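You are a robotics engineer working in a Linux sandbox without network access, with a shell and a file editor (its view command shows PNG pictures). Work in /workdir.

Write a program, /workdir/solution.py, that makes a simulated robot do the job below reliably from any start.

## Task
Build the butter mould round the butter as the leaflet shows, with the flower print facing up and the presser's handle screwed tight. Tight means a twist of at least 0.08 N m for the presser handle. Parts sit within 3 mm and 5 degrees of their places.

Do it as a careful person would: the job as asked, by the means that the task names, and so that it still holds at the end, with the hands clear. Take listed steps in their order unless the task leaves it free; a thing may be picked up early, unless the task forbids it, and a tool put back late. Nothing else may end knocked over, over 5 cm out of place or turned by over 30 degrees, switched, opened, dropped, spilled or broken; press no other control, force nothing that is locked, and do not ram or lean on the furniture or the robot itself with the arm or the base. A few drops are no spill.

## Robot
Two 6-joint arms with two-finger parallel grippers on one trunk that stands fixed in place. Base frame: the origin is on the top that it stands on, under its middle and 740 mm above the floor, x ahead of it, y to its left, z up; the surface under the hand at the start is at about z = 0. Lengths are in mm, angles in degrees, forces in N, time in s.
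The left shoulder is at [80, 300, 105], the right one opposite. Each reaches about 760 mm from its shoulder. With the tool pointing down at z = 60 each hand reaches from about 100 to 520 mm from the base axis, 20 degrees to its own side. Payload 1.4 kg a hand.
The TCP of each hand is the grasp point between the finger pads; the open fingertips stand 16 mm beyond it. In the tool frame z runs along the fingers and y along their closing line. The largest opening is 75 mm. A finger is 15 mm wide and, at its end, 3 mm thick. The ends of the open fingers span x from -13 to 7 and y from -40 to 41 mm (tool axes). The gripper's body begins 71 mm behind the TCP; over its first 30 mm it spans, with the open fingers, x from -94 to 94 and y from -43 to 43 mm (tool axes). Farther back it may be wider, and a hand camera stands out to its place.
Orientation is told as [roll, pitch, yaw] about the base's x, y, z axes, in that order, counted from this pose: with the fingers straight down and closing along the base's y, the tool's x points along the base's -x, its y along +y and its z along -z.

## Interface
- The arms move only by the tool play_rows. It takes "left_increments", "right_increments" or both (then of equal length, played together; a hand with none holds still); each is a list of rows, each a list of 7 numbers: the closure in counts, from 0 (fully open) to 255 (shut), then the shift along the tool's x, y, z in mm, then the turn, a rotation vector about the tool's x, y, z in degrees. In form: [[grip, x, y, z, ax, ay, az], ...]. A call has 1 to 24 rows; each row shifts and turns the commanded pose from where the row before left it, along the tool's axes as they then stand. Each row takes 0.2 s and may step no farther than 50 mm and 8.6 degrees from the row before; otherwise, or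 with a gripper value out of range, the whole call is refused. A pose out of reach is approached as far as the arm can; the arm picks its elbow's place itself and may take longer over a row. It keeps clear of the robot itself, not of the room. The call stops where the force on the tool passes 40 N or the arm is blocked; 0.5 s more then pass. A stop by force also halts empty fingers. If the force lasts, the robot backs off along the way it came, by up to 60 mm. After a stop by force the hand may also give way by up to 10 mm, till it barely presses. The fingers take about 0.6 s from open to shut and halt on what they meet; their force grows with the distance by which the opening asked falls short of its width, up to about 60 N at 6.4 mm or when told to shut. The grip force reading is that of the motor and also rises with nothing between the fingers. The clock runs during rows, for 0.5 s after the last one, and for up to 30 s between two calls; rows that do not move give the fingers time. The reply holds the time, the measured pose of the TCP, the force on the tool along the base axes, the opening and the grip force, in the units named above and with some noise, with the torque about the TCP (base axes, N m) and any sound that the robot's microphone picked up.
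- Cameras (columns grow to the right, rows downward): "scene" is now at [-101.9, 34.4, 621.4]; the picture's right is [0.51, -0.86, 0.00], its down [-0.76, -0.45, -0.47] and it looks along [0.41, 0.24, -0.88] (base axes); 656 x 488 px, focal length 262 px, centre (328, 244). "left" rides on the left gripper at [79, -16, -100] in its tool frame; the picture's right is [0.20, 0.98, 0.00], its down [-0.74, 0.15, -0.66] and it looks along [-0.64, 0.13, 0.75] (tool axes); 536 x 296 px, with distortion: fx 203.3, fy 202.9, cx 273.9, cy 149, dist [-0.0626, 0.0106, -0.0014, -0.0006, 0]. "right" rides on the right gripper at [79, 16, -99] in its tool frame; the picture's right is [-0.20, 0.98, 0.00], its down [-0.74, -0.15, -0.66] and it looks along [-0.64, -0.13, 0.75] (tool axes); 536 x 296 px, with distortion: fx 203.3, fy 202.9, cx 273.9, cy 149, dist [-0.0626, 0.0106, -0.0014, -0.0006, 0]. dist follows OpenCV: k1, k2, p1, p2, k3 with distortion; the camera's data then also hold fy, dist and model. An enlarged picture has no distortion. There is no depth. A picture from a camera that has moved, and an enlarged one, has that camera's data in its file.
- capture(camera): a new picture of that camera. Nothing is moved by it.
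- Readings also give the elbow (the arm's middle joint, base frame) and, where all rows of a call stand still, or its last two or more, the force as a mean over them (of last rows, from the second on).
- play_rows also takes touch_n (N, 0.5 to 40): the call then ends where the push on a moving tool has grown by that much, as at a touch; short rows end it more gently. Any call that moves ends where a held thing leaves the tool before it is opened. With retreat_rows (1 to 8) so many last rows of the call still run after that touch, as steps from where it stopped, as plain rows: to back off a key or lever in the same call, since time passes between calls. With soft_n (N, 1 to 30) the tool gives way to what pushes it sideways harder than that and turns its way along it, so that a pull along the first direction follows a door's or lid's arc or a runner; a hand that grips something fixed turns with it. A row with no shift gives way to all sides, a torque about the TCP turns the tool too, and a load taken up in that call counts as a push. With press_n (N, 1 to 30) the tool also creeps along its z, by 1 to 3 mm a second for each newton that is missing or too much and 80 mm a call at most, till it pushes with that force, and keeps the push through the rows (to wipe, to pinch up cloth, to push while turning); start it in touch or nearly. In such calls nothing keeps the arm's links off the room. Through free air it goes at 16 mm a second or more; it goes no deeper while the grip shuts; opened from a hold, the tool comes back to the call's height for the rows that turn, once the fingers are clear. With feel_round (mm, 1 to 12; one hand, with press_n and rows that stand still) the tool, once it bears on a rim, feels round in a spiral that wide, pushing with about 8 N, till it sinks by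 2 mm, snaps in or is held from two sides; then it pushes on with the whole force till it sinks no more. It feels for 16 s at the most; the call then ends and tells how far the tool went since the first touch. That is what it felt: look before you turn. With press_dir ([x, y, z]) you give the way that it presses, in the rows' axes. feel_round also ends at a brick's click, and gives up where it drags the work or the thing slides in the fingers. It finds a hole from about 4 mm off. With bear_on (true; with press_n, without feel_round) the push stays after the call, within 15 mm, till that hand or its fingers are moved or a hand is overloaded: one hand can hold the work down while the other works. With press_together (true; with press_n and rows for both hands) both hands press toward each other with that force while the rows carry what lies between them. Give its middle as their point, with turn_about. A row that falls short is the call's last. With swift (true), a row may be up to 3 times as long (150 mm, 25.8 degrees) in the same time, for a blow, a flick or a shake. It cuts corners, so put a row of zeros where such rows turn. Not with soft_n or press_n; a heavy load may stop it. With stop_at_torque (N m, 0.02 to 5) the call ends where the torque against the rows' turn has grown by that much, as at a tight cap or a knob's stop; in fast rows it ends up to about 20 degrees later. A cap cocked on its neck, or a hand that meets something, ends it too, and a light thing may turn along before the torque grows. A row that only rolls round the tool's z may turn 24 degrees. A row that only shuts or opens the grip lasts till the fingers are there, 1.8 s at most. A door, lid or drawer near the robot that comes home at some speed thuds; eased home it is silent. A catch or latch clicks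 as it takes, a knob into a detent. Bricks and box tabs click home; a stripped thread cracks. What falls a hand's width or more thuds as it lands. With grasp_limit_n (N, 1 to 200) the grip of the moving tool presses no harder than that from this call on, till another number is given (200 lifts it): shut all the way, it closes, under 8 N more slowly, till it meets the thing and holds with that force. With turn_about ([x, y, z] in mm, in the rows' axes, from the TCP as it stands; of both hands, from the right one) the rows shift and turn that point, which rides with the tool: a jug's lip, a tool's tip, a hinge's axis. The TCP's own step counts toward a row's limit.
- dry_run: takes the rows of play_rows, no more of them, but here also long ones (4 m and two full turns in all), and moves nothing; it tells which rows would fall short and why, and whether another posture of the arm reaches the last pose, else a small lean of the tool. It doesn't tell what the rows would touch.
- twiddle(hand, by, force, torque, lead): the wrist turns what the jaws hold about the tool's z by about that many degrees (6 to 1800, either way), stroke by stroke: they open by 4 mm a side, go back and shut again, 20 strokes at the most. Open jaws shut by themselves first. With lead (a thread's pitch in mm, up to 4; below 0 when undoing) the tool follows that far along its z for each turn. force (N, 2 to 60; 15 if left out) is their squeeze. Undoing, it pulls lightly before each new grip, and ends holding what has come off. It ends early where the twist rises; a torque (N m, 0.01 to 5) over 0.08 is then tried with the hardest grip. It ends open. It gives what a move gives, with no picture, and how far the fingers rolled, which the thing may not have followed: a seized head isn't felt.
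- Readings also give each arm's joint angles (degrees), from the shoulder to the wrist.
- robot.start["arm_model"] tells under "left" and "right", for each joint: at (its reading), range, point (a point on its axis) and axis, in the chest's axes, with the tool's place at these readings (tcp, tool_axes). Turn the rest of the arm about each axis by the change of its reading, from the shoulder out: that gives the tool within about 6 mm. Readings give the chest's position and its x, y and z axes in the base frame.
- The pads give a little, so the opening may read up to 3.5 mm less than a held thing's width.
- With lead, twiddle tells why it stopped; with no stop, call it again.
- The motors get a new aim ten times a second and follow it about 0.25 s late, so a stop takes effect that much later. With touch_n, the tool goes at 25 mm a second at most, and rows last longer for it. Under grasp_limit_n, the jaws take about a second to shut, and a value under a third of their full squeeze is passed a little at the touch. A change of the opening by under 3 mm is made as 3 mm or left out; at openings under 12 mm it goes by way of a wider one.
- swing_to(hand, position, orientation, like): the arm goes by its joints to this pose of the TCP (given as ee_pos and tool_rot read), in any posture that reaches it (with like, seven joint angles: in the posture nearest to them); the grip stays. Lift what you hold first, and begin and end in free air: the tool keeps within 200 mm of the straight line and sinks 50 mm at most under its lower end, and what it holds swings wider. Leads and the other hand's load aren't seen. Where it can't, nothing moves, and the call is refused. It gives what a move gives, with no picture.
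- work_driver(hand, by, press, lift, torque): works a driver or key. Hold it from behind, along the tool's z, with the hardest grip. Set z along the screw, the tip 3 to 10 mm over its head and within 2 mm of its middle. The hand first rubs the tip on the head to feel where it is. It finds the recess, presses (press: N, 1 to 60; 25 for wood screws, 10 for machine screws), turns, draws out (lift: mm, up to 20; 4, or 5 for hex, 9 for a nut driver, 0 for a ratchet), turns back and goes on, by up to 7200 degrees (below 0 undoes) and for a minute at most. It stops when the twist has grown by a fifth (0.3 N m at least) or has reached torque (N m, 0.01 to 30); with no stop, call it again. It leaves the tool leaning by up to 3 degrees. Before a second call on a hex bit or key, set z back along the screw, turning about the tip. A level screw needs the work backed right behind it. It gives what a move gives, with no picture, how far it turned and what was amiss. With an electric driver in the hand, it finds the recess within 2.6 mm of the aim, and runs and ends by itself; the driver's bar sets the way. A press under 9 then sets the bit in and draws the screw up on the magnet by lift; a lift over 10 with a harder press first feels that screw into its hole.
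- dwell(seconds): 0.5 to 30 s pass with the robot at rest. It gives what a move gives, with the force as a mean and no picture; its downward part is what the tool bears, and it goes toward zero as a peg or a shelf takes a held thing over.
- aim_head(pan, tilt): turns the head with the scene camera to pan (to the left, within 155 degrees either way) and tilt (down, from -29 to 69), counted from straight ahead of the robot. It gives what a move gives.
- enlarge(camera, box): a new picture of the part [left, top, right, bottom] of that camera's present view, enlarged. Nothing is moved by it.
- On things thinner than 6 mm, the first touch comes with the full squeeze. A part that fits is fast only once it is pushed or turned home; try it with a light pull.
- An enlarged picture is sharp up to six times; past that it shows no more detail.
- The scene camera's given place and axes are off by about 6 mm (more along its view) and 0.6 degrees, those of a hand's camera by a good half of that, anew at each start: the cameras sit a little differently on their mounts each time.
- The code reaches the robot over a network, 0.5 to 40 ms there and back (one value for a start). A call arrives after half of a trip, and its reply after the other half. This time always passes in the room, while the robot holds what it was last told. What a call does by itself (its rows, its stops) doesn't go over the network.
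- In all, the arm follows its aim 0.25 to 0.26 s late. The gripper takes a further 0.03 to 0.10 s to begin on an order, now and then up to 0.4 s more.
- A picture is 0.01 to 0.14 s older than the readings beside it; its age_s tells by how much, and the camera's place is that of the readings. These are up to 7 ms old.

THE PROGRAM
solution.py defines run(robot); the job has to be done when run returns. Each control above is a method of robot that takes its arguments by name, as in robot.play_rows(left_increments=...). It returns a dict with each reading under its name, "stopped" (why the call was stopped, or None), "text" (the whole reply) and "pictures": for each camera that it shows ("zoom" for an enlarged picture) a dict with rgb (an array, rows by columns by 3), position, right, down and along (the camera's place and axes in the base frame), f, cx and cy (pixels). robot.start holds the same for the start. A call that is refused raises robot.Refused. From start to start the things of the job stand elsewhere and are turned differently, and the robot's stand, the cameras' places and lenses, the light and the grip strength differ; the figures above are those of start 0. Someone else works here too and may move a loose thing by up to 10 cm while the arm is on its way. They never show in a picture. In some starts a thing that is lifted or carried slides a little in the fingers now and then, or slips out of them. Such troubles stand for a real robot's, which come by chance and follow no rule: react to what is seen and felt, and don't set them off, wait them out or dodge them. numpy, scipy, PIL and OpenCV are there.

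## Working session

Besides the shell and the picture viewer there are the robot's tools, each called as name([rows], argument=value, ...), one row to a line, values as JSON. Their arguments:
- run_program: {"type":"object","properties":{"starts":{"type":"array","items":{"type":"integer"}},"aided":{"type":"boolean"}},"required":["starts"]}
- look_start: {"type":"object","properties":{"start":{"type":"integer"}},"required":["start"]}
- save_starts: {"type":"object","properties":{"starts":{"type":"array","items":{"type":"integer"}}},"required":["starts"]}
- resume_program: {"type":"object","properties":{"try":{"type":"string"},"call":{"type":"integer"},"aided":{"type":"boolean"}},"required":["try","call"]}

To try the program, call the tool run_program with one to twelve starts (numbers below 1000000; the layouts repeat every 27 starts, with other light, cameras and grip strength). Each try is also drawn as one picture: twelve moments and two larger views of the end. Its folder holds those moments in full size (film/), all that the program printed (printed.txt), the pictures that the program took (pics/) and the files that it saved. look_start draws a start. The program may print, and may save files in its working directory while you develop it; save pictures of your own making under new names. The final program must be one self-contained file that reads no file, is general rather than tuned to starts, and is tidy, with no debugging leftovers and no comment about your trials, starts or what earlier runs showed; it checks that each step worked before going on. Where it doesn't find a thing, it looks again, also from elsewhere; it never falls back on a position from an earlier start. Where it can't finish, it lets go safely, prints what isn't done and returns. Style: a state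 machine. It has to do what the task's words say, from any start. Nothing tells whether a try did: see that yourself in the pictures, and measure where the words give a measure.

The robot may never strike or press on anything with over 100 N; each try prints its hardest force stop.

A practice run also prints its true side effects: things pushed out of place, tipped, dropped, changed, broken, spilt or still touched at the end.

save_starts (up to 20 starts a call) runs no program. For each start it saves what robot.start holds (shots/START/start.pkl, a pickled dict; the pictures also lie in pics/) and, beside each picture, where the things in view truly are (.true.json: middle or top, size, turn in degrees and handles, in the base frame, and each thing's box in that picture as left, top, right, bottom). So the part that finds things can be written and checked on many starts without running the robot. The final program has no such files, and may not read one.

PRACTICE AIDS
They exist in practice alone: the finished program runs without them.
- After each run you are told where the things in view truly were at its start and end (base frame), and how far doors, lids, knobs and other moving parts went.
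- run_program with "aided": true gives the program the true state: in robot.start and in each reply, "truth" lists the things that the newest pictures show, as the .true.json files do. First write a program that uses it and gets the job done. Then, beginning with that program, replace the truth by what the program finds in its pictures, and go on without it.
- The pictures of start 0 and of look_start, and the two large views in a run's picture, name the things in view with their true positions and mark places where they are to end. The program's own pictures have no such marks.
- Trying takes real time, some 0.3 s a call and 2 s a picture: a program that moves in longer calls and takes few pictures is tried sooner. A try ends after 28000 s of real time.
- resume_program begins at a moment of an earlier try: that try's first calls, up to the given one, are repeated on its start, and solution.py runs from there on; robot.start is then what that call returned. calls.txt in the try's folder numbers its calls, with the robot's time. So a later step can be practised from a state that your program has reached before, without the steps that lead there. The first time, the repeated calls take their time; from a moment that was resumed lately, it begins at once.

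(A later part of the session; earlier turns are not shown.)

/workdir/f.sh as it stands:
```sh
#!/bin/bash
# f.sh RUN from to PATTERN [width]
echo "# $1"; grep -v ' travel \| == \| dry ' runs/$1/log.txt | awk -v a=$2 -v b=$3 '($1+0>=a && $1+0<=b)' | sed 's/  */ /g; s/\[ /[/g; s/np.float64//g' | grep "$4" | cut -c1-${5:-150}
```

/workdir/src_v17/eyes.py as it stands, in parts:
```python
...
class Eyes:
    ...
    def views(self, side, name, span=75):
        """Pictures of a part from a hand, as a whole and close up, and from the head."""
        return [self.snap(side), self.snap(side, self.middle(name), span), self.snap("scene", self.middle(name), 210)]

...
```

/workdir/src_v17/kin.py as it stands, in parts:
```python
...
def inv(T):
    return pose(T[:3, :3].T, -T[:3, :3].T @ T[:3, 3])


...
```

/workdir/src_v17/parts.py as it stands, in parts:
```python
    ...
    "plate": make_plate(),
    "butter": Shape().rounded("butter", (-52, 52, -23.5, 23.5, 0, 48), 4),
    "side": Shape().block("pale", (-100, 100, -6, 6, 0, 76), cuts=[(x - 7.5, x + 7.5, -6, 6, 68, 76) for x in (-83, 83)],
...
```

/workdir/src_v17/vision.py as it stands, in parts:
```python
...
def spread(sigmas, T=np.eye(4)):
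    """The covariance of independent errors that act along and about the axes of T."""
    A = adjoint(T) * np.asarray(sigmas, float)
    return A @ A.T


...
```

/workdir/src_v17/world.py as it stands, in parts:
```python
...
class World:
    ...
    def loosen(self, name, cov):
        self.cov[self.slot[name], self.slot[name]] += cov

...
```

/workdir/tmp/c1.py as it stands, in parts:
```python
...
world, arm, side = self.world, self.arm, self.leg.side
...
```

View /workdir/tmp/a.png

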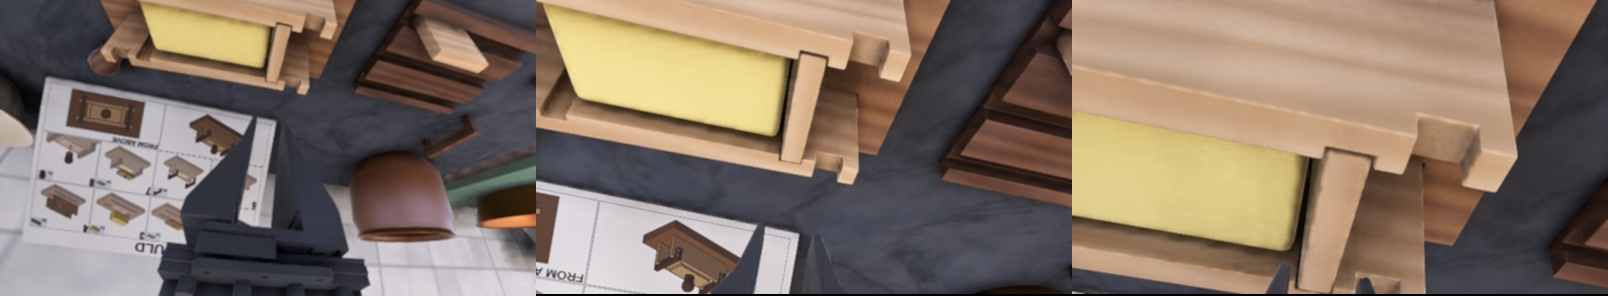

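```bash
cd /workdir; cat tmp/rp.py | cut -c1-220
```

```text
# replay watches: rp.py KINDS RUNGLOB...   (env PATCH = python code applied after loading)
import os,sys,glob,json,re as _re
os.chdir('/workdir'); SRC=''.join(open(f'src/{n}.py').read() for n in 'head kin shape vision find parts arm world rummage eyes plan job'.split())
for a,b in json.loads(os.environ.get('SUB','[]')): assert a in SRC,a; SRC=SRC.replace(a,b)
os.makedirs('/tmp/rp',exist_ok=True); H=open('src/harness.py').read(); os.chdir('/tmp/rp'); exec(SRC+H); os.chdir('/workdir')
from PIL import Image
def pic(f):
    d=json.load(open(f[:-4]+'.json')); d['rgb']=np.array(Image.open(f).convert('RGB')); return d
class Fake:
    n=0;t=0;dir=None
    class Refused(Exception): pass
    def capture(s,camera): s.n+=1; return {'pictures':{camera:pic(s.files[s.n])}}
    def enlarge(s,camera,box): s.n+=1; return {'pictures':{'zoom':pic(s.files[s.n])}}
def files(d):
    ns=[int(l.split()[0]) for l in open(d+'/calls.txt') if 'capture' in l or 'enlarge' in l]
    fs=[f for f in sorted(glob.glob(d+'/pics/*.png'),key=lambda f:int(f.split('/')[-1].split('_')[0]))]
    return dict(zip(ns[::-1],fs[::-1]))
ROBOT=Fake(); VERB=int(os.environ.get('V',0)); OUT=[]
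def trace(*a):
    if a[0]=='  ERR': OUT.append(a[3])
    if VERB: print(ROBOT.n,*[f"{x:.2f}" if isinstance(x,(float,np.floating)) else x for x in a])
draw_=show
def show(job,v,label,num=None):
    if VERB and isinstance(v,list):
        os.chdir('/tmp/rp'); [draw_(job,x,label,ROBOT.n-len(v)+1+k) for k,x in enumerate(v)]; os.chdir('/workdir')
    if isinstance(v,list): compare(job,label)
def known(log,n):
    KNOWN.clear()
    for l in log:
        if ' TRUTH ' in l and int(l.split()[0])<=n:
            now=[(m[0],*map(int,m[1:])) for m in _re.findall(r"(\w+)\((-?\d+),(-?\d+),(-?\d+) y(-?\d+) t(\d+)\)",l)]
            KNOWN[:]=[t for t in KNOWN if t[0] in('side','end','yoke') or t[0] not in [x[0] for x in now]]+now
def tryw(job):
    try: job.watch()
    except Setback as e: print("setback",ROBOT.dir,ROBOT.n,e)
def load_ck(d,n):
    ROBOT.files=files(d); ROBOT.dir=d; job,state,ROBOT.n=Loader(open(f'{d}/ck/{n:04d}.pkl','rb')).load(); return job
if __name__=='__main__':
  for kind in sys.argv[1].split(','):
    E=[]
    for d in [d for g in sys.argv[2:] for d in sorted(glob.glob(f'runs/{g}*'))]:
        log=open(d+'/log.txt').read().splitlines(); job=None
        for l in log:
            w=l.split()
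            if w[2:4]==['==','line_up'] and w[4]==kind and job is None: job=load_ck(d,int(w[0])); OUT.clear()
            elif job and w[2]=='watch': ROBOT.n=int(w[0])-3; known(log,int(w[0])); job.gripping=lambda:True; tryw(job)
            elif job and w[2]=='==':
                if OUT and w[3]!='recover': E.append(OUT[-1]); VERB and print(d,w[0],OUT[-1])
                job=None
    E=np.array(E); print(kind,len(E),'mean',E.mean(0),'rms',np.sqrt((E**2).mean(0)),'worst x',np.sort(np.abs(E[:,0]))[-4:],'y',np.sort(np.abs(E[:,1]))[-3:])
```

```bash
cd /workdir; mk(){ python3 -c "import json;a='        views = eyes.views(leg.side, leg.name)\n';print(json.dumps([[a,a+'        if not hasattr(self,\"_w\"): self._w=1; self.world.loosen(leg.name, spread($1, inv(self.world.value[leg.name])))\n']]))"; }; (timeout 560 python3 tmp/rp.py butter 059 062 063 | tail -1 | sed 's/^/base /') & (SUB="$(mk '[2,0,2.5,0,3,0]')" timeout 560 python3 tmp/rp.py butter 059 062 063 | tail -1 | sed 's/^/wide /') ; wait
```

```text
base butter 47 mean [-0.51 -0.45 -1.04] rms [1.25 0.87 1.51] worst x [2.18 2.33 2.36 3.25] y [1.47 1.58 1.74]
wide butter 47 mean [-0.43 -0.49 -1.3 ] rms [1.33 0.82 1.69] worst x [2.18 2.27 3.09 3.25] y [1.44 1.47 1.57]
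```

```bash
cd /workdir; mk(){ python3 -c "import json;print(json.dumps([['(-52, 52, -23.5, 23.5, 0, 48), 4','$1']]))"; }; for pair in "(-52, 52, -23.5, 23.5, 0, 48), 5|(-51.75, 51.75, -23.25, 23.25, 0.25, 47.75), 4" "(-52, 52, -23.5, 23.5, 0, 48), 3|(-52, 52, -23.5, 23.5, 0, 48), 6"; do a="${pair%|*}"; b="${pair#*|}"; (SUB="$(mk "$a")" timeout 280 python3 tmp/rp.py butter 059 062 063 | tail -1 | sed "s/^/$a /") & (SUB="$(mk "$b")" timeout 280 python3 tmp/rp.py butter 059 062 063 | tail -1 | sed "s/^/$b /") ; wait; done
```

```text
(no output)
```

```bash
cd /workdir; cat > tmp/v.sh <<'E'
mk(){ python3 -c "import json;print(json.dumps([['(-52, 52, -23.5, 23.5, 0, 48), 4','$1']]))"; }
for a in "$@"; do (SUB="$(mk "$a")" OMP_NUM_THREADS=1 OPENBLAS_NUM_THREADS=1 python3 tmp/rp.py butter 059 062 063 2>&1| tail -1 | sed "s/^/$a /") & done; wait
E
time bash tmp/v.sh "(-52, 52, -23.5, 23.5, 0, 48), 5" "(-51.75, 51.75, -23.25, 23.25, 0.25, 47.75), 4"
```

```text
(-51.75, 51.75, -23.25, 23.25, 0.25, 47.75), 4 butter 47 mean [-0.33 -0.42 -0.6 ] rms [0.85 0.77 1.09] worst x [1.23 1.31 2.14 2.95] y [1.45 1.53 1.62]
(-52, 52, -23.5, 23.5, 0, 48), 5 butter 47 mean [-0.27 -0.31 -0.36] rms [0.73 0.75 0.99] worst x [1.12 1.12 1.15 2.19] y [1.42 1.44 1.83]
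real	4m3.966s
user	7m49.898s
sys	0m1.465s
```

```bash
cd /workdir; bash tmp/v.sh "(-52, 52, -23.5, 23.5, 0, 48), 5.5" "(-52, 52, -23.5, 23.5, 0, 48), 6"; grep -n -A14 "def rounded" src/shape.py
```

```text
(-52, 52, -23.5, 23.5, 0, 48), 6 butter 47 mean [-0.08 -0.08 -0.02] rms [0.85 0.59 0.82] worst x [1.67 1.87 1.97 2.82] y [1.07 1.26 1.45]
(-52, 52, -23.5, 23.5, 0, 48), 5.5 butter 47 mean [-0.13 -0.18 -0.2 ] rms [0.67 0.69 0.9 ] worst x [1.47 1.48 1.49 1.72] y [1.24 1.42 1.48]
99:    def rounded(self, colour, box, radius):
100-        """A box whose edges are rounded off, so that only its outline is sharp."""
101-        core = Shape().block(colour, np.array(box) + np.tile([radius, -radius], 3), bevel=0)
102-        for a, b, n1, n2 in core.edges:
103-            arc = [np.cos(t) * n1 + np.sin(t) * n2 for t in np.linspace(0, np.pi / 2, 9)]
104-            self.lines([[a + radius * arc[k], b + radius * arc[k], arc[k - 1], arc[k + 1]] for k in (1, 3, 5, 7)], False)
105-        return self.solid(box_planes(np.array(box) + np.tile([0.3, -0.3], 3) * radius), colour)
106-
107-    def lathe(self, colour, profile, at=(0, 0), facets=24):
108-        """A body turned about z, from (radius, height) points that run upward."""
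109-        profile = np.array(profile, float)
110-        step = np.diff(profile, axis=0)
111-        slope = np.c_[step[:, 1], -step[:, 0]] / np.linalg.norm(step, axis=1)[:, None]
112-        slope = np.r_[[[0, -1]], slope, [[0, 1]]]
113-
```

```bash
cd /workdir; sed -i 's/(-52, 52, -23.5, 23.5, 0, 48), 4)/(-52, 52, -23.5, 23.5, 0, 48), 5.5)/' src/parts.py; grep -c "48), 5.5)" src/parts.py; python3 build.py dev - - tmp/x.py
```

```text
1
2644 lines
```

run_program(starts=[298,307,308,309,310,311,312,313,314,315,316,317], aided=true)

```text
start 298: the program ran to its end; ended at 420 s after 413 calls; force stops 0; side effects: none; picture: runs/066_start298/film.png
truly, at the start (base frame, mm): butter mould base middle [309.0, 75.0, 18.0], turned -98.0 degrees; flower print plate middle [182.0, -327.0, 6.0], turned -25.0 degrees; chilled butter block middle [238.0, -162.0, 28.0], turned -111.0 degrees; grooved side board middle [416.0, 346.0, 46.0], turned -99.0 degrees; end board middle [318.0, 314.0, 42.0], turned -9.0 degrees; clamping yoke middle [345.0, 550.0, 21.0], turned -129.0 degrees; grooved side board middle [371.0, 353.0, 46.0], turned -99.0 degrees; end board middle [333.0, 406.0, 42.0], turned -9.0 degrees; clamping yoke middle [517.0, 483.0, 21.0], turned -102.0 degrees; presser plate middle [115.0, 10.0, 15.0], turned 73.0 degrees; presser handle middle [396.0, -113.0, 17.0], turned 37.0 degrees; milk setting bowl middle [444.0, -456.0, 42.0], turned -105.0 degrees; butter saucer middle [238.0, -162.0, 6.0], turned -111.0 degrees; leaflet middle [586.0, -85.0, 133.0], turned -101.0 degrees; board rack middle [371.0, 353.0, 11.0], turned -99.0 degrees
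truly, at the end (base frame, mm): butter mould base middle [309.0, 75.0, 18.0], turned -98.0 degrees; flower print plate middle [310.0, 75.0, 34.0], turned 82.0 degrees; chilled butter block middle [309.0, 74.0, 64.0], turned -98.0 degrees; grooved side board middle [416.0, 346.0, 46.0], turned -99.0 degrees; end board middle [318.0, 314.0, 42.0], turned -9.0 degrees; clamping yoke middle [345.0, 550.0, 21.0], turned -129.0 degrees; grooved side board middle [371.0, 353.0, 46.0], turned -99.0 degrees; end board middle [333.0, 406.0, 42.0], turned -9.0 degrees; clamping yoke middle [517.0, 483.0, 21.0], turned -102.0 degrees; presser plate middle [115.0, 10.0, 15.0], turned 73.0 degrees; presser handle middle [396.0, -113.0, 17.0], turned 37.0 degrees
A step has not worked: the butter does not sit right.
A step has not worked: the butter does not sit right.
A step has not worked: the butter does not sit right.
A step has not worked: the butter does not sit right.
A step has not worked: the arm stopped in row 4 (left hand): the held thing left the tool.
A step has not worked: the butter does not sit right.
Not done: butter, side A, side B, end A, end B, yoke A, yoke B, presser, handle (the butter does not sit right).

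start 307: the program ran to its end; ended at 450 s after 447 calls; force stops 0; side effects: none; picture: runs/066_start307/film.png
truly, at the start (base frame, mm): butter mould base middle [301.0, -212.0, 18.0], turned 178.0 degrees; flower print plate middle [79.0, -611.0, 6.0], turned -68.0 degrees; chilled butter block middle [243.0, -376.0, 24.0], turned -156.0 degrees; grooved side board middle [370.0, 47.0, 46.0], turned -68.0 degrees; end board middle [302.0, -31.0, 42.0], turned 22.0 degrees; clamping yoke middle [292.0, 244.0, 21.0], turned -88.0 degrees; grooved side board middle [327.0, 30.0, 46.0], turned -68.0 degrees; end board middle [267.0, 56.0, 42.0], turned 22.0 degrees; clamping yoke middle [164.0, -77.0, 21.0], turned -134.0 degrees; presser plate middle [237.0, -694.0, 15.0], turned -92.0 degrees; presser handle middle [206.0, -542.0, 17.0], turned 12.0 degrees; leaflet middle [610.0, -365.0, 133.0], turned -91.0 degrees; butter saucer middle [335.0, -520.0, 6.0], turned -89.0 degrees; board rack middle [327.0, 30.0, 11.0], turned -68.0 degrees; cream crock middle [584.0, 203.0, 97.0], turned -89.0 degrees
truly, at the end (base frame, mm): butter mould base middle [301.0, -212.0, 18.0], turned 178.0 degrees; flower print plate middle [302.0, -212.0, 34.0], turned -2.0 degrees; chilled butter block middle [301.0, -212.0, 64.0], turned 177.0 degrees; grooved side board middle [370.0, 47.0, 46.0], turned -68.0 degrees; end board middle [302.0, -31.0, 42.0], turned 22.0 degrees; clamping yoke middle [292.0, 244.0, 21.0], turned -88.0 degrees; grooved side board middle [327.0, 30.0, 46.0], turned -68.0 degrees; end board middle [267.0, 56.0, 42.0], turned 22.0 degrees; clamping yoke middle [164.0, -77.0, 21.0], turned -134.0 degrees; presser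 plate middle [237.0, -694.0, 15.0], turned -92.0 degrees; presser handle middle [206.0, -542.0, 17.0], turned 12.0 degrees
A step has not worked: the butter does not sit right.
A step has not worked: the butter does not sit right.
A step has not worked: the butter does not sit right.
A step has not worked: the butter does not sit right.
A step has not worked: the butter does not sit right.
A step has not worked: the butter does not sit right.
Not done: butter, side A, side B, end A, end B, yoke A, yoke B, presser, handle (the butter does not sit right).

start 308: the program ran to its end; ended at 410 s after 400 calls; force stops 0; side effects: none; picture: runs/066_start308/film.png
truly, at the start (base frame, mm): butter mould base middle [297.0, -202.0, 18.0], turned 17.0 degrees; flower print plate middle [91.0, -433.0, 6.0], turned -4.0 degrees; chilled butter block middle [359.0, -631.0, 24.0], turned -25.0 degrees; grooved side board middle [389.0, 41.0, 46.0], turned -126.0 degrees; end board middle [287.0, 57.0, 42.0], turned -36.0 degrees; clamping yoke middle [146.0, 116.0, 21.0], turned 27.0 degrees; grooved side board middle [352.0, 68.0, 46.0], turned -126.0 degrees; end board middle [342.0, 133.0, 42.0], turned -36.0 degrees; clamping yoke middle [408.0, 260.0, 21.0], turned 163.0 degrees; presser plate middle [230.0, -718.0, 15.0], turned 106.0 degrees; presser handle middle [446.0, -436.0, 17.0], turned 177.0 degrees; leaflet middle [583.0, -301.0, 133.0], turned -89.0 degrees; butter saucer middle [347.0, -460.0, 6.0], turned -90.0 degrees; cream crock middle [604.0, 260.0, 97.0], turned -90.0 degrees; board rack middle [352.0, 68.0, 11.0], turned -126.0 degrees; milk setting bowl middle [591.0, -690.0, 42.0], turned -90.0 degrees
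truly, at the end (base frame, mm): butter mould base middle [297.0, -202.0, 18.0], turned 17.0 degrees; flower print plate middle [297.0, -202.0, 34.0], turned 17.0 degrees; chilled butter block middle [297.0, -201.0, 64.0], turned 17.0 degrees; grooved side board middle [389.0, 41.0, 46.0], turned -126.0 degrees; end board middle [287.0, 57.0, 42.0], turned -36.0 degrees; clamping yoke middle [146.0, 116.0, 21.0], turned 27.0 degrees; grooved side board middle [352.0, 68.0, 46.0], turned -126.0 degrees; end board middle [342.0, 133.0, 42.0], turned -36.0 degrees; clamping yoke middle [408.0, 260.0, 21.0], turned 163.0 degrees; presser plate middle [230.0, -718.0, 15.0], turned 106.0 degrees; presser handle middle [446.0, -436.0, 17.0], turned 177.0 degrees
A step has not worked: the butter does not sit right.
A step has not worked: the butter does not sit right.
A step has not worked: the butter does not sit right.
A step has not worked: the butter does not sit right.
A step has not worked: the butter does not sit right.
A step has not worked: the butter does not sit right.
Not done: butter, side A, side B, end A, end B, yoke A, yoke B, presser, handle (the butter does not sit right).

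start 309: the program ran to its end; ended at 422 s after 421 calls; force stops 0; side effects: none; picture: runs/066_start309/film.png
truly, at the start (base frame, mm): butter mould base middle [394.0, 231.0, 18.0], turned -7.0 degrees; flower print plate middle [180.0, 46.0, 6.0], turned 39.0 degrees; chilled butter block middle [411.0, 69.0, 24.0], turned -1.0 degrees; grooved side board middle [359.0, 425.0, 46.0], turned -111.0 degrees; end board middle [256.0, 414.0, 42.0], turned -21.0 degrees; clamping yoke middle [105.0, 547.0, 21.0], turned -92.0 degrees; grooved side board middle [316.0, 442.0, 46.0], turned -111.0 degrees; end board middle [289.0, 502.0, 42.0], turned -21.0 degrees; clamping yoke middle [140.0, 446.0, 21.0], turned -5.0 degrees; presser plate middle [155.0, -186.0, 15.0], turned 118.0 degrees; presser handle middle [274.0, -268.0, 17.0], turned -138.0 degrees; milk setting bowl middle [582.0, -293.0, 42.0], turned -92.0 degrees; board rack middle [316.0, 442.0, 11.0], turned -111.0 degrees; butter saucer middle [345.0, -55.0, 6.0], turned -92.0 degrees; cream crock middle [624.0, 656.0, 97.0], turned -92.0 degrees
truly, at the end (base frame, mm): butter mould base middle [394.0, 231.0, 18.0], turned -7.0 degrees; flower print plate middle [394.0, 231.0, 34.0], turned 173.0 degrees; chilled butter block middle [393.0, 230.0, 64.0], turned -7.0 degrees; grooved side board middle [359.0, 425.0, 46.0], turned -111.0 degrees; end board middle [256.0, 414.0, 42.0], turned -21.0 degrees; clamping yoke middle [105.0, 547.0, 21.0], turned -92.0 degrees; grooved side board middle [316.0, 442.0, 46.0], turned -111.0 degrees; end board middle [289.0, 502.0, 42.0], turned -21.0 degrees; clamping yoke middle [140.0, 446.0, 21.0], turned -5.0 degrees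; presser plate middle [155.0, -186.0, 15.0], turned 118.0 degrees; presser handle middle [274.0, -268.0, 17.0], turned -138.0 degrees
A step has not worked: the butter does not sit right.
A step has not worked: the butter does not sit right.
A step has not worked: the butter does not sit right.
A step has not worked: the butter does not sit right.
A step has not worked: the butter does not sit right.
A step has not worked: the butter does not sit right.
Not done: butter, side A, side B, end A, end B, yoke A, yoke B, presser, handle (the butter does not sit right).

start 310: the program ran to its end; ended at 1092 s after 793 calls; force stops 0; side effects: none; picture: runs/066_start310/film.png
truly, at the start (base frame, mm): butter mould base middle [441.0, -189.0, 18.0], turned 176.0 degrees; flower print plate middle [163.0, -484.0, 6.0], turned -93.0 degrees; chilled butter block middle [339.0, -558.0, 24.0], turned -69.0 degrees; grooved side board middle [288.0, 6.0, 46.0], turned -88.0 degrees; end board middle [198.0, -45.0, 42.0], turned 2.0 degrees; clamping yoke middle [385.0, 126.0, 21.0], turned -122.0 degrees; grooved side board middle [242.0, 4.0, 46.0], turned -88.0 degrees; end board middle [194.0, 49.0, 42.0], turned 2.0 degrees; clamping yoke middle [436.0, -4.0, 21.0], turned -127.0 degrees; presser plate middle [462.0, -694.0, 15.0], turned -171.0 degrees; presser handle middle [289.0, -388.0, 17.0], turned -32.0 degrees; cream crock middle [517.0, 284.0, 97.0], turned -76.0 degrees; butter saucer middle [443.0, -477.0, 6.0], turned -76.0 degrees; board rack middle [242.0, 4.0, 11.0], turned -88.0 degrees; leaflet middle [706.0, -142.0, 133.0], turned -75.0 degrees
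truly, at the end (base frame, mm): butter mould base middle [441.0, -189.0, 18.0], turned 176.0 degrees; chilled butter block middle [441.0, -189.0, 64.0], turned -4.0 degrees; grooved side board middle [444.0, -156.0, 58.0], turned -5.0 degrees; end board middle [502.0, -193.0, 62.0], turned -5.0 degrees; clamping yoke middle [524.0, -196.0, 87.0], turned -5.0 degrees; grooved side board middle [438.0, -221.0, 58.0], turned 175.0 degrees; end board middle [380.0, -184.0, 62.0], turned -5.0 degrees; clamping yoke middle [359.0, -182.0, 87.0], turned -5.0 degrees; presser plate middle [440.0, -189.0, 103.0], turned 173.0 degrees; presser handle middle [440.0, -189.0, 130.0], turned 53.0 degrees
The mould is built and its handle is tight.

start 311: the program ran to its end; ended at 1225 s after 879 calls; force stops 0; side effects: none; picture: runs/066_start311/film.png
truly, at the start (base frame, mm): butter mould base middle [437.0, -196.0, 18.0], turned -98.0 degrees; flower print plate middle [155.0, -169.0, 6.0], turned 27.0 degrees; chilled butter block middle [129.0, -476.0, 24.0], turned 40.0 degrees; grooved side board middle [343.0, 79.0, 46.0], turned -86.0 degrees; end board middle [254.0, 26.0, 42.0], turned 4.0 degrees; clamping yoke middle [166.0, 204.0, 21.0], turned 170.0 degrees; grooved side board middle [297.0, 76.0, 46.0], turned -86.0 degrees; end board middle [248.0, 119.0, 42.0], turned 4.0 degrees; clamping yoke middle [261.0, 307.0, 21.0], turned -121.0 degrees; presser plate middle [200.0, -672.0, 15.0], turned -131.0 degrees; presser handle middle [312.0, -591.0, 17.0], turned -149.0 degrees; butter saucer middle [342.0, -439.0, 6.0], turned -90.0 degrees; cream crock middle [598.0, 280.0, 97.0], turned -90.0 degrees; board rack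 middle [297.0, 76.0, 11.0], turned -86.0 degrees; leaflet middle [656.0, -126.0, 133.0], turned -92.0 degrees; milk setting bowl middle [587.0, -670.0, 42.0], turned -90.0 degrees
truly, at the end (base frame, mm): butter mould base middle [437.0, -196.0, 18.0], turned -98.0 degrees; chilled butter block middle [439.0, -197.0, 64.0], turned 81.0 degrees; grooved side board middle [405.0, -192.0, 58.0], turned 81.0 degrees; end board middle [447.0, -135.0, 62.0], turned -98.0 degrees; clamping yoke middle [424.0, -278.0, 87.0], turned 81.0 degrees; grooved side board middle [469.0, -201.0, 58.0], turned -99.0 degrees; end board middle [429.0, -257.0, 62.0], turned -98.0 degrees; clamping yoke middle [449.0, -114.0, 87.0], turned -99.0 degrees; presser plate middle [437.0, -195.0, 103.0], turned 80.0 degrees; presser handle middle [437.0, -195.0, 130.0], turned 80.0 degrees
A step has not worked: the arm stopped in row 4 (right hand): the held thing left the tool.
The mould is built and its handle is tight.

start 312: the program ran to its end; ended at 434 s after 422 calls; force stops 0; side effects: none; picture: runs/066_start312/film.png
truly, at the start (base frame, mm): butter mould base middle [263.0, -75.0, 18.0], turned -23.0 degrees; flower print plate middle [464.0, -65.0, 6.0], turned -87.0 degrees; chilled butter block middle [264.0, -321.0, 24.0], turned 86.0 degrees; grooved side board middle [337.0, 241.0, 46.0], turned -92.0 degrees; end board middle [243.0, 197.0, 42.0], turned -2.0 degrees; clamping yoke middle [99.0, 97.0, 21.0], turned -167.0 degrees; grooved side board middle [291.0, 243.0, 46.0], turned -92.0 degrees; end board middle [246.0, 291.0, 42.0], turned -2.0 degrees; clamping yoke middle [163.0, 221.0, 21.0], turned 27.0 degrees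; presser plate middle [338.0, -465.0, 15.0], turned -76.0 degrees; presser handle middle [461.0, -455.0, 17.0], turned -45.0 degrees; butter saucer middle [413.0, -287.0, 6.0], turned -79.0 degrees; board rack middle [291.0, 243.0, 11.0], turned -92.0 degrees; cream crock middle [528.0, 468.0, 97.0], turned -79.0 degrees; leaflet middle [615.0, 101.0, 133.0], turned -87.0 degrees; milk setting bowl middle [697.0, -467.0, 42.0], turned -79.0 degrees
truly, at the end (base frame, mm): butter mould base middle [263.0, -75.0, 18.0], turned -23.0 degrees; flower print plate middle [263.0, -75.0, 34.0], turned 157.0 degrees; chilled butter block middle [264.0, -75.0, 64.0], turned 157.0 degrees; grooved side board middle [337.0, 241.0, 46.0], turned -92.0 degrees; end board middle [243.0, 197.0, 42.0], turned -2.0 degrees; clamping yoke middle [99.0, 97.0, 21.0], turned -167.0 degrees; grooved side board middle [291.0, 243.0, 46.0], turned -92.0 degrees; end board middle [246.0, 291.0, 42.0], turned -2.0 degrees; clamping yoke middle [163.0, 221.0, 21.0], turned 27.0 degrees; presser plate middle [338.0, -465.0, 15.0], turned -76.0 degrees; presser handle middle [461.0, -455.0, 17.0], turned -45.0 degrees
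A step has not worked: the butter does not sit right.
A step has not worked: the butter does not sit right.
A step has not worked: the butter does not sit right.
A step has not worked: the butter does not sit right.
A step has not worked: the butter does not sit right.
A step has not worked: the butter does not sit right.
Not done: butter, side A, side B, end A, end B, yoke A, yoke B, presser, handle (the butter does not sit right).

start 313: the program ran to its end; ended at 377 s after 332 calls; force stops 0; side effects: bm butter broken; picture: runs/066_start313/film.png
truly, at the start (base frame, mm): butter mould base middle [295.0, 129.0, 18.0], turned 154.0 degrees; flower print plate middle [199.0, -36.0, 6.0], turned -69.0 degrees; chilled butter block middle [405.0, -117.0, 28.0], turned 66.0 degrees; grooved side board middle [468.0, 354.0, 46.0], turned -104.0 degrees; end board middle [368.0, 330.0, 42.0], turned -14.0 degrees; clamping yoke middle [173.0, 460.0, 21.0], turned 141.0 degrees; grooved side board middle [424.0, 365.0, 46.0], turned -104.0 degrees; end board middle [390.0, 421.0, 42.0], turned -14.0 degrees; clamping yoke middle [418.0, 595.0, 21.0], turned -99.0 degrees; presser plate middle [225.0, -253.0, 15.0], turned 173.0 degrees; presser handle middle [341.0, -241.0, 17.0], turned -11.0 degrees; milk setting bowl middle [507.0, -406.0, 42.0], turned -103.0 degrees; butter saucer middle [412.0, -108.0, 6.0], turned -129.0 degrees; board rack middle [424.0, 365.0, 11.0], turned -104.0 degrees; leaflet middle [657.0, -20.0, 133.0], turned -102.0 degrees
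truly, at the end (base frame, mm): butter mould base middle [295.0, 129.0, 18.0], turned 154.0 degrees; flower print plate middle [295.0, 128.0, 34.0], turned -26.0 degrees; chilled butter block middle [297.0, 121.0, 64.0], turned 153.0 degrees; grooved side board middle [468.0, 354.0, 46.0], turned -104.0 degrees; end board middle [368.0, 330.0, 42.0], turned -14.0 degrees; clamping yoke middle [173.0, 460.0, 21.0], turned 141.0 degrees; grooved side board middle [424.0, 365.0, 46.0], turned -104.0 degrees; end board middle [390.0, 421.0, 42.0], turned -14.0 degrees; clamping yoke middle [418.0, 595.0, 21.0], turned -99.0 degrees; presser plate middle [225.0, -253.0, 15.0], turned 173.0 degrees; presser handle middle [341.0, -241.0, 17.0], turned -11.0 degrees
A step has not worked: the arm stopped in row 11 (left hand): the held thing left the tool.
A step has not worked: the butter does not sit right.
A step has not worked: the butter does not sit right.
A step has not worked: the fingers missed the butter.
A step has not worked: the fingers missed the butter.
A step has not worked: the butter is not under the hand.
A step has not worked: the arm stopped in row 3 (left hand): the held thing left the tool.
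Not done: butter, side A, side B, end A, end B, yoke A, yoke B, presser, handle (the arm stopped in row 3 (left hand): the held thing left the tool).

start 314: the program ran to its end; ended at 481 s after 458 calls; force stops 0; side effects: none; picture: runs/066_start314/film.png
truly, at the start (base frame, mm): butter mould base middle [442.0, 178.0, 18.0], turned 64.0 degrees; flower print plate middle [205.0, 63.0, 6.0], turned -67.0 degrees; chilled butter block middle [265.0, 182.0, 24.0], turned -112.0 degrees; grooved side board middle [553.0, 455.0, 46.0], turned -101.0 degrees; end board middle [454.0, 427.0, 42.0], turned -11.0 degrees; clamping yoke middle [321.0, 567.0, 21.0], turned 27.0 degrees; grooved side board middle [508.0, 464.0, 46.0], turned -101.0 degrees; end board middle [472.0, 519.0, 42.0], turned -11.0 degrees; clamping yoke middle [221.0, 404.0, 21.0], turned 173.0 degrees; presser plate middle [130.0, -106.0, 15.0], turned 139.0 degrees; presser handle middle [357.0, -189.0, 17.0], turned -71.0 degrees; milk setting bowl middle [531.0, -328.0, 42.0], turned -104.0 degrees; butter saucer middle [348.0, -46.0, 6.0], turned -104.0 degrees; board rack middle [508.0, 464.0, 11.0], turned -101.0 degrees
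truly, at the end (base frame, mm): butter mould base middle [442.0, 178.0, 18.0], turned 64.0 degrees; flower print plate middle [441.0, 179.0, 34.0], turned -116.0 degrees; chilled butter block middle [441.0, 179.0, 64.0], turned 64.0 degrees; grooved side board middle [553.0, 455.0, 46.0], turned -101.0 degrees; end board middle [454.0, 427.0, 42.0], turned -11.0 degrees; clamping yoke middle [321.0, 567.0, 21.0], turned 27.0 degrees; grooved side board middle [508.0, 464.0, 46.0], turned -101.0 degrees; end board middle [472.0, 519.0, 42.0], turned -11.0 degrees; clamping yoke middle [221.0, 404.0, 21.0], turned 173.0 degrees; presser plate middle [130.0, -106.0, 15.0], turned 139.0 degrees; presser handle middle [357.0, -189.0, 17.0], turned -71.0 degrees
A step has not worked: the butter does not sit right.
A step has not worked: the butter does not sit right.
A step has not worked: the butter does not sit right.
A step has not worked: the butter does not sit right.
A step has not worked: the butter does not sit right.
A step has not worked: the butter does not sit right.
Not done: butter, side A, side B, end A, end B, yoke A, yoke B, presser, handle (the butter does not sit right).

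start 315: the program ran to its end; ended at 311 s after 289 calls; force stops 0; side effects: bm butter broken; picture: runs/066_start315/film.png
truly, at the start (base frame, mm): butter mould base middle [259.0, -223.0, 18.0], turned -85.0 degrees; flower print plate middle [112.0, -468.0, 6.0], turned 134.0 degrees; chilled butter block middle [433.0, -261.0, 24.0], turned 134.0 degrees; grooved side board middle [259.0, 90.0, 46.0], turned -76.0 degrees; end board middle [180.0, 23.0, 42.0], turned 14.0 degrees; clamping yoke middle [411.0, -161.0, 21.0], turned -61.0 degrees; grooved side board middle [214.0, 79.0, 46.0], turned -76.0 degrees; end board middle [158.0, 114.0, 42.0], turned 14.0 degrees; clamping yoke middle [252.0, 272.0, 21.0], turned 50.0 degrees; presser plate middle [156.0, -606.0, 15.0], turned 25.0 degrees; presser handle middle [406.0, -690.0, 17.0], turned -177.0 degrees; butter saucer middle [392.0, -450.0, 6.0], turned -82.0 degrees; cream crock middle [548.0, 298.0, 97.0], turned -82.0 degrees; board rack middle [214.0, 79.0, 11.0], turned -76.0 degrees; leaflet middle [651.0, -146.0, 133.0], turned -89.0 degrees; milk setting bowl middle [666.0, -645.0, 42.0], turned -82.0 degrees
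truly, at the end (base frame, mm): butter mould base middle [259.0, -223.0, 18.0], turned -85.0 degrees; flower print plate middle [258.0, -224.0, 34.0], turned -86.0 degrees; chilled butter block middle [258.0, -222.0, 64.0], turned -86.0 degrees; grooved side board middle [259.0, 90.0, 46.0], turned -76.0 degrees; end board middle [180.0, 23.0, 42.0], turned 14.0 degrees; clamping yoke middle [411.0, -161.0, 21.0], turned -61.0 degrees; grooved side board middle [214.0, 79.0, 46.0], turned -76.0 degrees; end board middle [158.0, 114.0, 42.0], turned 14.0 degrees; clamping yoke middle [252.0, 272.0, 21.0], turned 50.0 degrees; presser plate middle [156.0, -606.0, 15.0], turned 25.0 degrees; presser handle middle [406.0, -690.0, 17.0], turned -177.0 degrees
A step has not worked: the butter does not sit right.
A step has not worked: the butter does not sit right.
A step has not worked: the arm stopped in row 4 (right hand): the held thing left the tool.
A step has not worked: the butter does not sit right.
A step has not worked: the fingers missed the butter.
A step has not worked: the fingers missed the butter.
Not done: butter, side A, side B, end A, end B, yoke A, yoke B, presser, handle (the fingers missed the butter).

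start 316: the program ran to its end; ended at 1267 s after 1048 calls; force stops 0; side effects: none; picture: runs/066_start316/film.png
truly, at the start (base frame, mm): butter mould base middle [293.0, 56.0, 18.0], turned -96.0 degrees; flower print plate middle [102.0, -94.0, 6.0], turned -144.0 degrees; chilled butter block middle [462.0, 7.0, 24.0], turned 65.0 degrees; grooved side board middle [424.0, 310.0, 46.0], turned -84.0 degrees; end board middle [338.0, 253.0, 42.0], turned 6.0 degrees; clamping yoke middle [154.0, 166.0, 21.0], turned 171.0 degrees; grooved side board middle [379.0, 305.0, 46.0], turned -84.0 degrees; end board middle [328.0, 347.0, 42.0], turned 6.0 degrees; clamping yoke middle [204.0, 408.0, 21.0], turned -164.0 degrees; presser plate middle [212.0, -306.0, 15.0], turned 71.0 degrees; presser handle middle [223.0, -195.0, 17.0], turned -14.0 degrees; board rack middle [379.0, 305.0, 11.0], turned -84.0 degrees; butter saucer middle [333.0, -189.0, 6.0], turned -96.0 degrees; milk setting bowl middle [553.0, -444.0, 42.0], turned -96.0 degrees; cream crock middle [661.0, 500.0, 97.0], turned -96.0 degrees; leaflet middle [646.0, -33.0, 133.0], turned -101.0 degrees
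truly, at the end (base frame, mm): butter mould base middle [293.0, 56.0, 18.0], turned -96.0 degrees; chilled butter block middle [293.0, 55.0, 64.0], turned 85.0 degrees; grooved side board middle [325.0, 53.0, 58.0], turned -96.0 degrees; end board middle [299.0, 118.0, 62.0], turned 84.0 degrees; clamping yoke middle [284.0, -26.0, 87.0], turned 84.0 degrees; grooved side board middle [261.0, 60.0, 58.0], turned 84.0 degrees; end board middle [287.0, -4.0, 62.0], turned -96.0 degrees; clamping yoke middle [302.0, 139.0, 87.0], turned -96.0 degrees; presser plate middle [293.0, 57.0, 103.0], turned -98.0 degrees; presser handle middle [293.0, 57.0, 130.0], turned -167.0 degrees
A step has not worked: the butter does not sit right.
A step has not worked: the butter does not sit right.
A step has not worked: the butter does not sit right.
A step has not worked: the arm stopped in row 4 (left hand): the held thing left the tool.
The mould is built and its handle is tight.

start 317: the program ran to its end; ended at 470 s after 432 calls; force stops 0; side effects: none; picture: runs/066_start317/film.png
truly, at the start (base frame, mm): butter mould base middle [423.0, -207.0, 18.0], turned 115.0 degrees; flower print plate middle [204.0, -281.0, 6.0], turned -64.0 degrees; chilled butter block middle [97.0, -459.0, 24.0], turned 80.0 degrees; grooved side board middle [240.0, 48.0, 46.0], turned -96.0 degrees; end board middle [144.0, 11.0, 42.0], turned -6.0 degrees; clamping yoke middle [372.0, 357.0, 21.0], turned 108.0 degrees; grooved side board middle [194.0, 53.0, 46.0], turned -96.0 degrees; end board middle [153.0, 104.0, 42.0], turned -6.0 degrees; clamping yoke middle [415.0, 89.0, 21.0], turned 91.0 degrees; presser plate middle [205.0, -572.0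, 15.0], turned 161.0 degrees; presser handle middle [360.0, -616.0, 17.0], turned 158.0 degrees; butter saucer middle [332.0, -444.0, 6.0], turned -94.0 degrees; cream crock middle [633.0, 258.0, 97.0], turned -94.0 degrees; leaflet middle [661.0, -288.0, 133.0], turned -93.0 degrees; board rack middle [194.0, 53.0, 11.0], turned -96.0 degrees; milk setting bowl middle [562.0, -689.0, 42.0], turned -94.0 degrees
truly, at the end (base frame, mm): butter mould base middle [423.0, -207.0, 18.0], turned 115.0 degrees; flower print plate middle [422.0, -207.0, 34.0], turned -66.0 degrees; chilled butter block middle [422.0, -207.0, 64.0], turned -66.0 degrees; grooved side board middle [240.0, 48.0, 46.0], turned -96.0 degrees; end board middle [144.0, 11.0, 42.0], turned -6.0 degrees; clamping yoke middle [372.0, 357.0, 21.0], turned 108.0 degrees; grooved side board middle [194.0, 53.0, 46.0], turned -96.0 degrees; end board middle [153.0, 104.0, 42.0], turned -6.0 degrees; clamping yoke middle [415.0, 89.0, 21.0], turned 91.0 degrees; presser plate middle [205.0, -572.0, 15.0], turned 161.0 degrees; presser handle middle [360.0, -616.0, 17.0], turned 158.0 degrees
A step has not worked: the butter does not sit right.
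A step has not worked: the butter does not sit right.
A step has not worked: the butter does not sit right.
A step has not worked: the butter does not sit right.
A step has not worked: the butter does not sit right.
A step has not worked: the butter does not sit right.
Not done: butter, side A, side B, end A, end B, yoke A, yoke B, presser, handle (the butter does not sit right).
```

```bash
cd /workdir; cp final_v17.py solution.py; grep -h "CHECK butter" runs/066_start30[789]/log.txt | cut -c1-75 | head -9; ./f.sh 066_start308 0 200 "ERR check butter\|CHECK butter\|note s butter" 120 | tail -8; for s in 313 315; do grep "butter 4[0-9]\.\| grasp \[\|SETBACK" runs/066_start$s/log.txt | tail -22 | cut -c1-110; echo; done
```

```text
 126   136 CHECK butter True [-2.1   1.19  3.33  0.53 -1.29 -0.05]
 186   194 CHECK butter True [-3.82  2.41  4.22  0.18 -0.93 -1.09]
 246   254 CHECK butter True [-1.33  0.9   2.85  0.74 -1.5   1.22]
 307   322 CHECK butter True [-3.64  1.28  2.74  0.65 -1.3  -0.16]
 385   397 CHECK butter True [-3.1   1.58  3.69  0.51 -1.17  1.34]
 447   450 CHECK butter True [-1.63  1.35  3.26  0.46 -1.26 -0.54]
 121   131 CHECK butter True [ 1.38 -2.21  5.29 -1.11  0.33  0.63]
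 176   187 CHECK butter True [ 1.97 -2.7   5.3  -1.47  0.42  1.17]
 228   238 CHECK butter True [ 1.47 -2.3   4.96 -1.35  0.61  0.74]
 169 174 ERR check butter [-1.88 1.03 2.53] tilt 2.58 0
 173 178 note s butter 0.87 0.75 91 0.17 [-0.01 -0.12 0.03 -0.11 0.03 -0.01] True
 173 178 ERR check butter [-1.79 0.92 2.38] tilt 2.43 0
 176 187 note s butter 0.61 0.54 93 1.73 [-0.31 0.3 0.03 -0.01 -0. 1.93] True
 176 187 note s butter 0.96 0.95 94 0.87 [1.22 -1.24 2.87 0.89 0.11 0.12] True
 176 187 CHECK butter True [1.97 -2.7 5.3 -1.47 0.42 1.17]
 188 187 note s butter 0.61 0.52 92 1.64 [-0.2 0.15 0.03 -0.01 -0. 1.91] True
 188 187 note s butter 0.97 0.97 93 0.39 [1.15 -0.86 1.62 0.49 -0.5 -0.31] True
 127   146 butter 45.10 44.60 6.60
 127   146 grasp [ 2.91 -0.76  2.75 -0.05 -0.14 -0.42] 44.60 6.60
 156   181 SETBACK the butter does not sit right
 180   202 butter 45.10 45.40 3.90
 180   202 grasp [ 0.22 -0.6   1.25 -0.07  0.16  0.14] 45.40 3.90
 213   235 SETBACK the butter does not sit right
 237   256 butter 45.10 45.20 0.10
 239   258 butter 44.50 44.00 0.10
 241   260 butter 43.90 44.00 0.00
 241   260 grasp [-0.58 -0.36  0.42 -0.03 -0.14  0.04] 44.00 0.00
 242   261 SETBACK the fingers missed the butter
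 271   296 butter 45.10 45.20 0.00
 273   298 butter 44.50 44.00 0.00
 275   301 butter 43.90 44.00 0.10
 275   301 grasp [ 0.02  0.42  1.13  0.05  0.09 -0.08] 44.00 0.10
 276   302 SETBACK the fingers missed the butter
 298   328 SETBACK the butter is not under the hand
 325   361 butter 45.10 45.20 1.20
 327   363 butter 44.50 44.80 2.30
 329   366 butter 43.90 44.20 3.00
 329   366 grasp [-0.46 -0.02  1.1   0.14 -0.09 -0.15] 44.20 3.00
 330   367 SETBACK the arm stopped in row 3 (left hand): the held thing left the tool

  37    56 grasp [-0.16  0.32  0.44 -0.14 -0.22 -0.04] 49.10 58.80
  82    98 butter 45.10 45.40 3.60
  82    98 grasp [-0.77  0.71  0.28 -0.12 -0.04 -0.25] 45.40 3.60
 112   134 SETBACK the butter does not sit right
 136   153 butter 45.10 44.60 9.30
 136   153 grasp [ 0.06 -0.48  0.7  -0.24  0.1  -0.13] 44.60 9.30
 173   189 SETBACK the butter does not sit right
 197   209 butter 45.10 45.70 5.90
 197   209 grasp [-0.22  0.21  1.23 -0.02 -0.18 -0.33] 45.70 5.90
 198   210 SETBACK the arm stopped in row 4 (right hand): the held thing left the tool
 226   240 SETBACK the butter does not sit right
 250   259 butter 45.10 44.60 0.00
 252   261 butter 44.50 44.60 0.10
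 254   264 butter 43.90 43.70 0.10
 254   264 grasp [-0.47  0.04  0.6  -0.19 -0.1  -0.04] 43.70 0.10
 255   265 SETBACK the fingers missed the butter
 282   296 butter 45.10 44.80 0.00
 284   298 butter 44.50 44.80 0.10
 286   300 butter 43.90 43.70 0.20
 286   300 grasp [-0.36  0.1  -0.44  0.13 -0.02 -0.12] 43.70 0.20
 287   301 SETBACK the fingers missed the butter
```

```bash
cd /workdir && cmp solution.py final_v17.py && echo same && wc solution.py && diff -r src src_v17 -x __pycache__; ls
```

```text
same
  2519  16329 130702 solution.py
diff -r -x __pycache__ src/parts.py src_v17/parts.py
41c41
<     "butter": Shape().rounded("butter", (-52, 52, -23.5, 23.5, 0, 48), 5.5),
---
>     "butter": Shape().rounded("butter", (-52, 52, -23.5, 23.5, 0, 48), 4),
build.py
dev.py
dump.py
f.sh
fake.py
final_v10.py
final_v16.py
final_v17.py
lg.sh
lint.py
measure.py
mont.py
ov.py
pics
runs
shots
sm.sh
solution.py
src
src_v10
src_v11
src_v12
src_v13
src_v14
src_v15
src_v16
src_v17
src_v3
src_v4
src_v5
src_v6
src_v7
src_v8
src_v9
start0
sub.py
tmp
```

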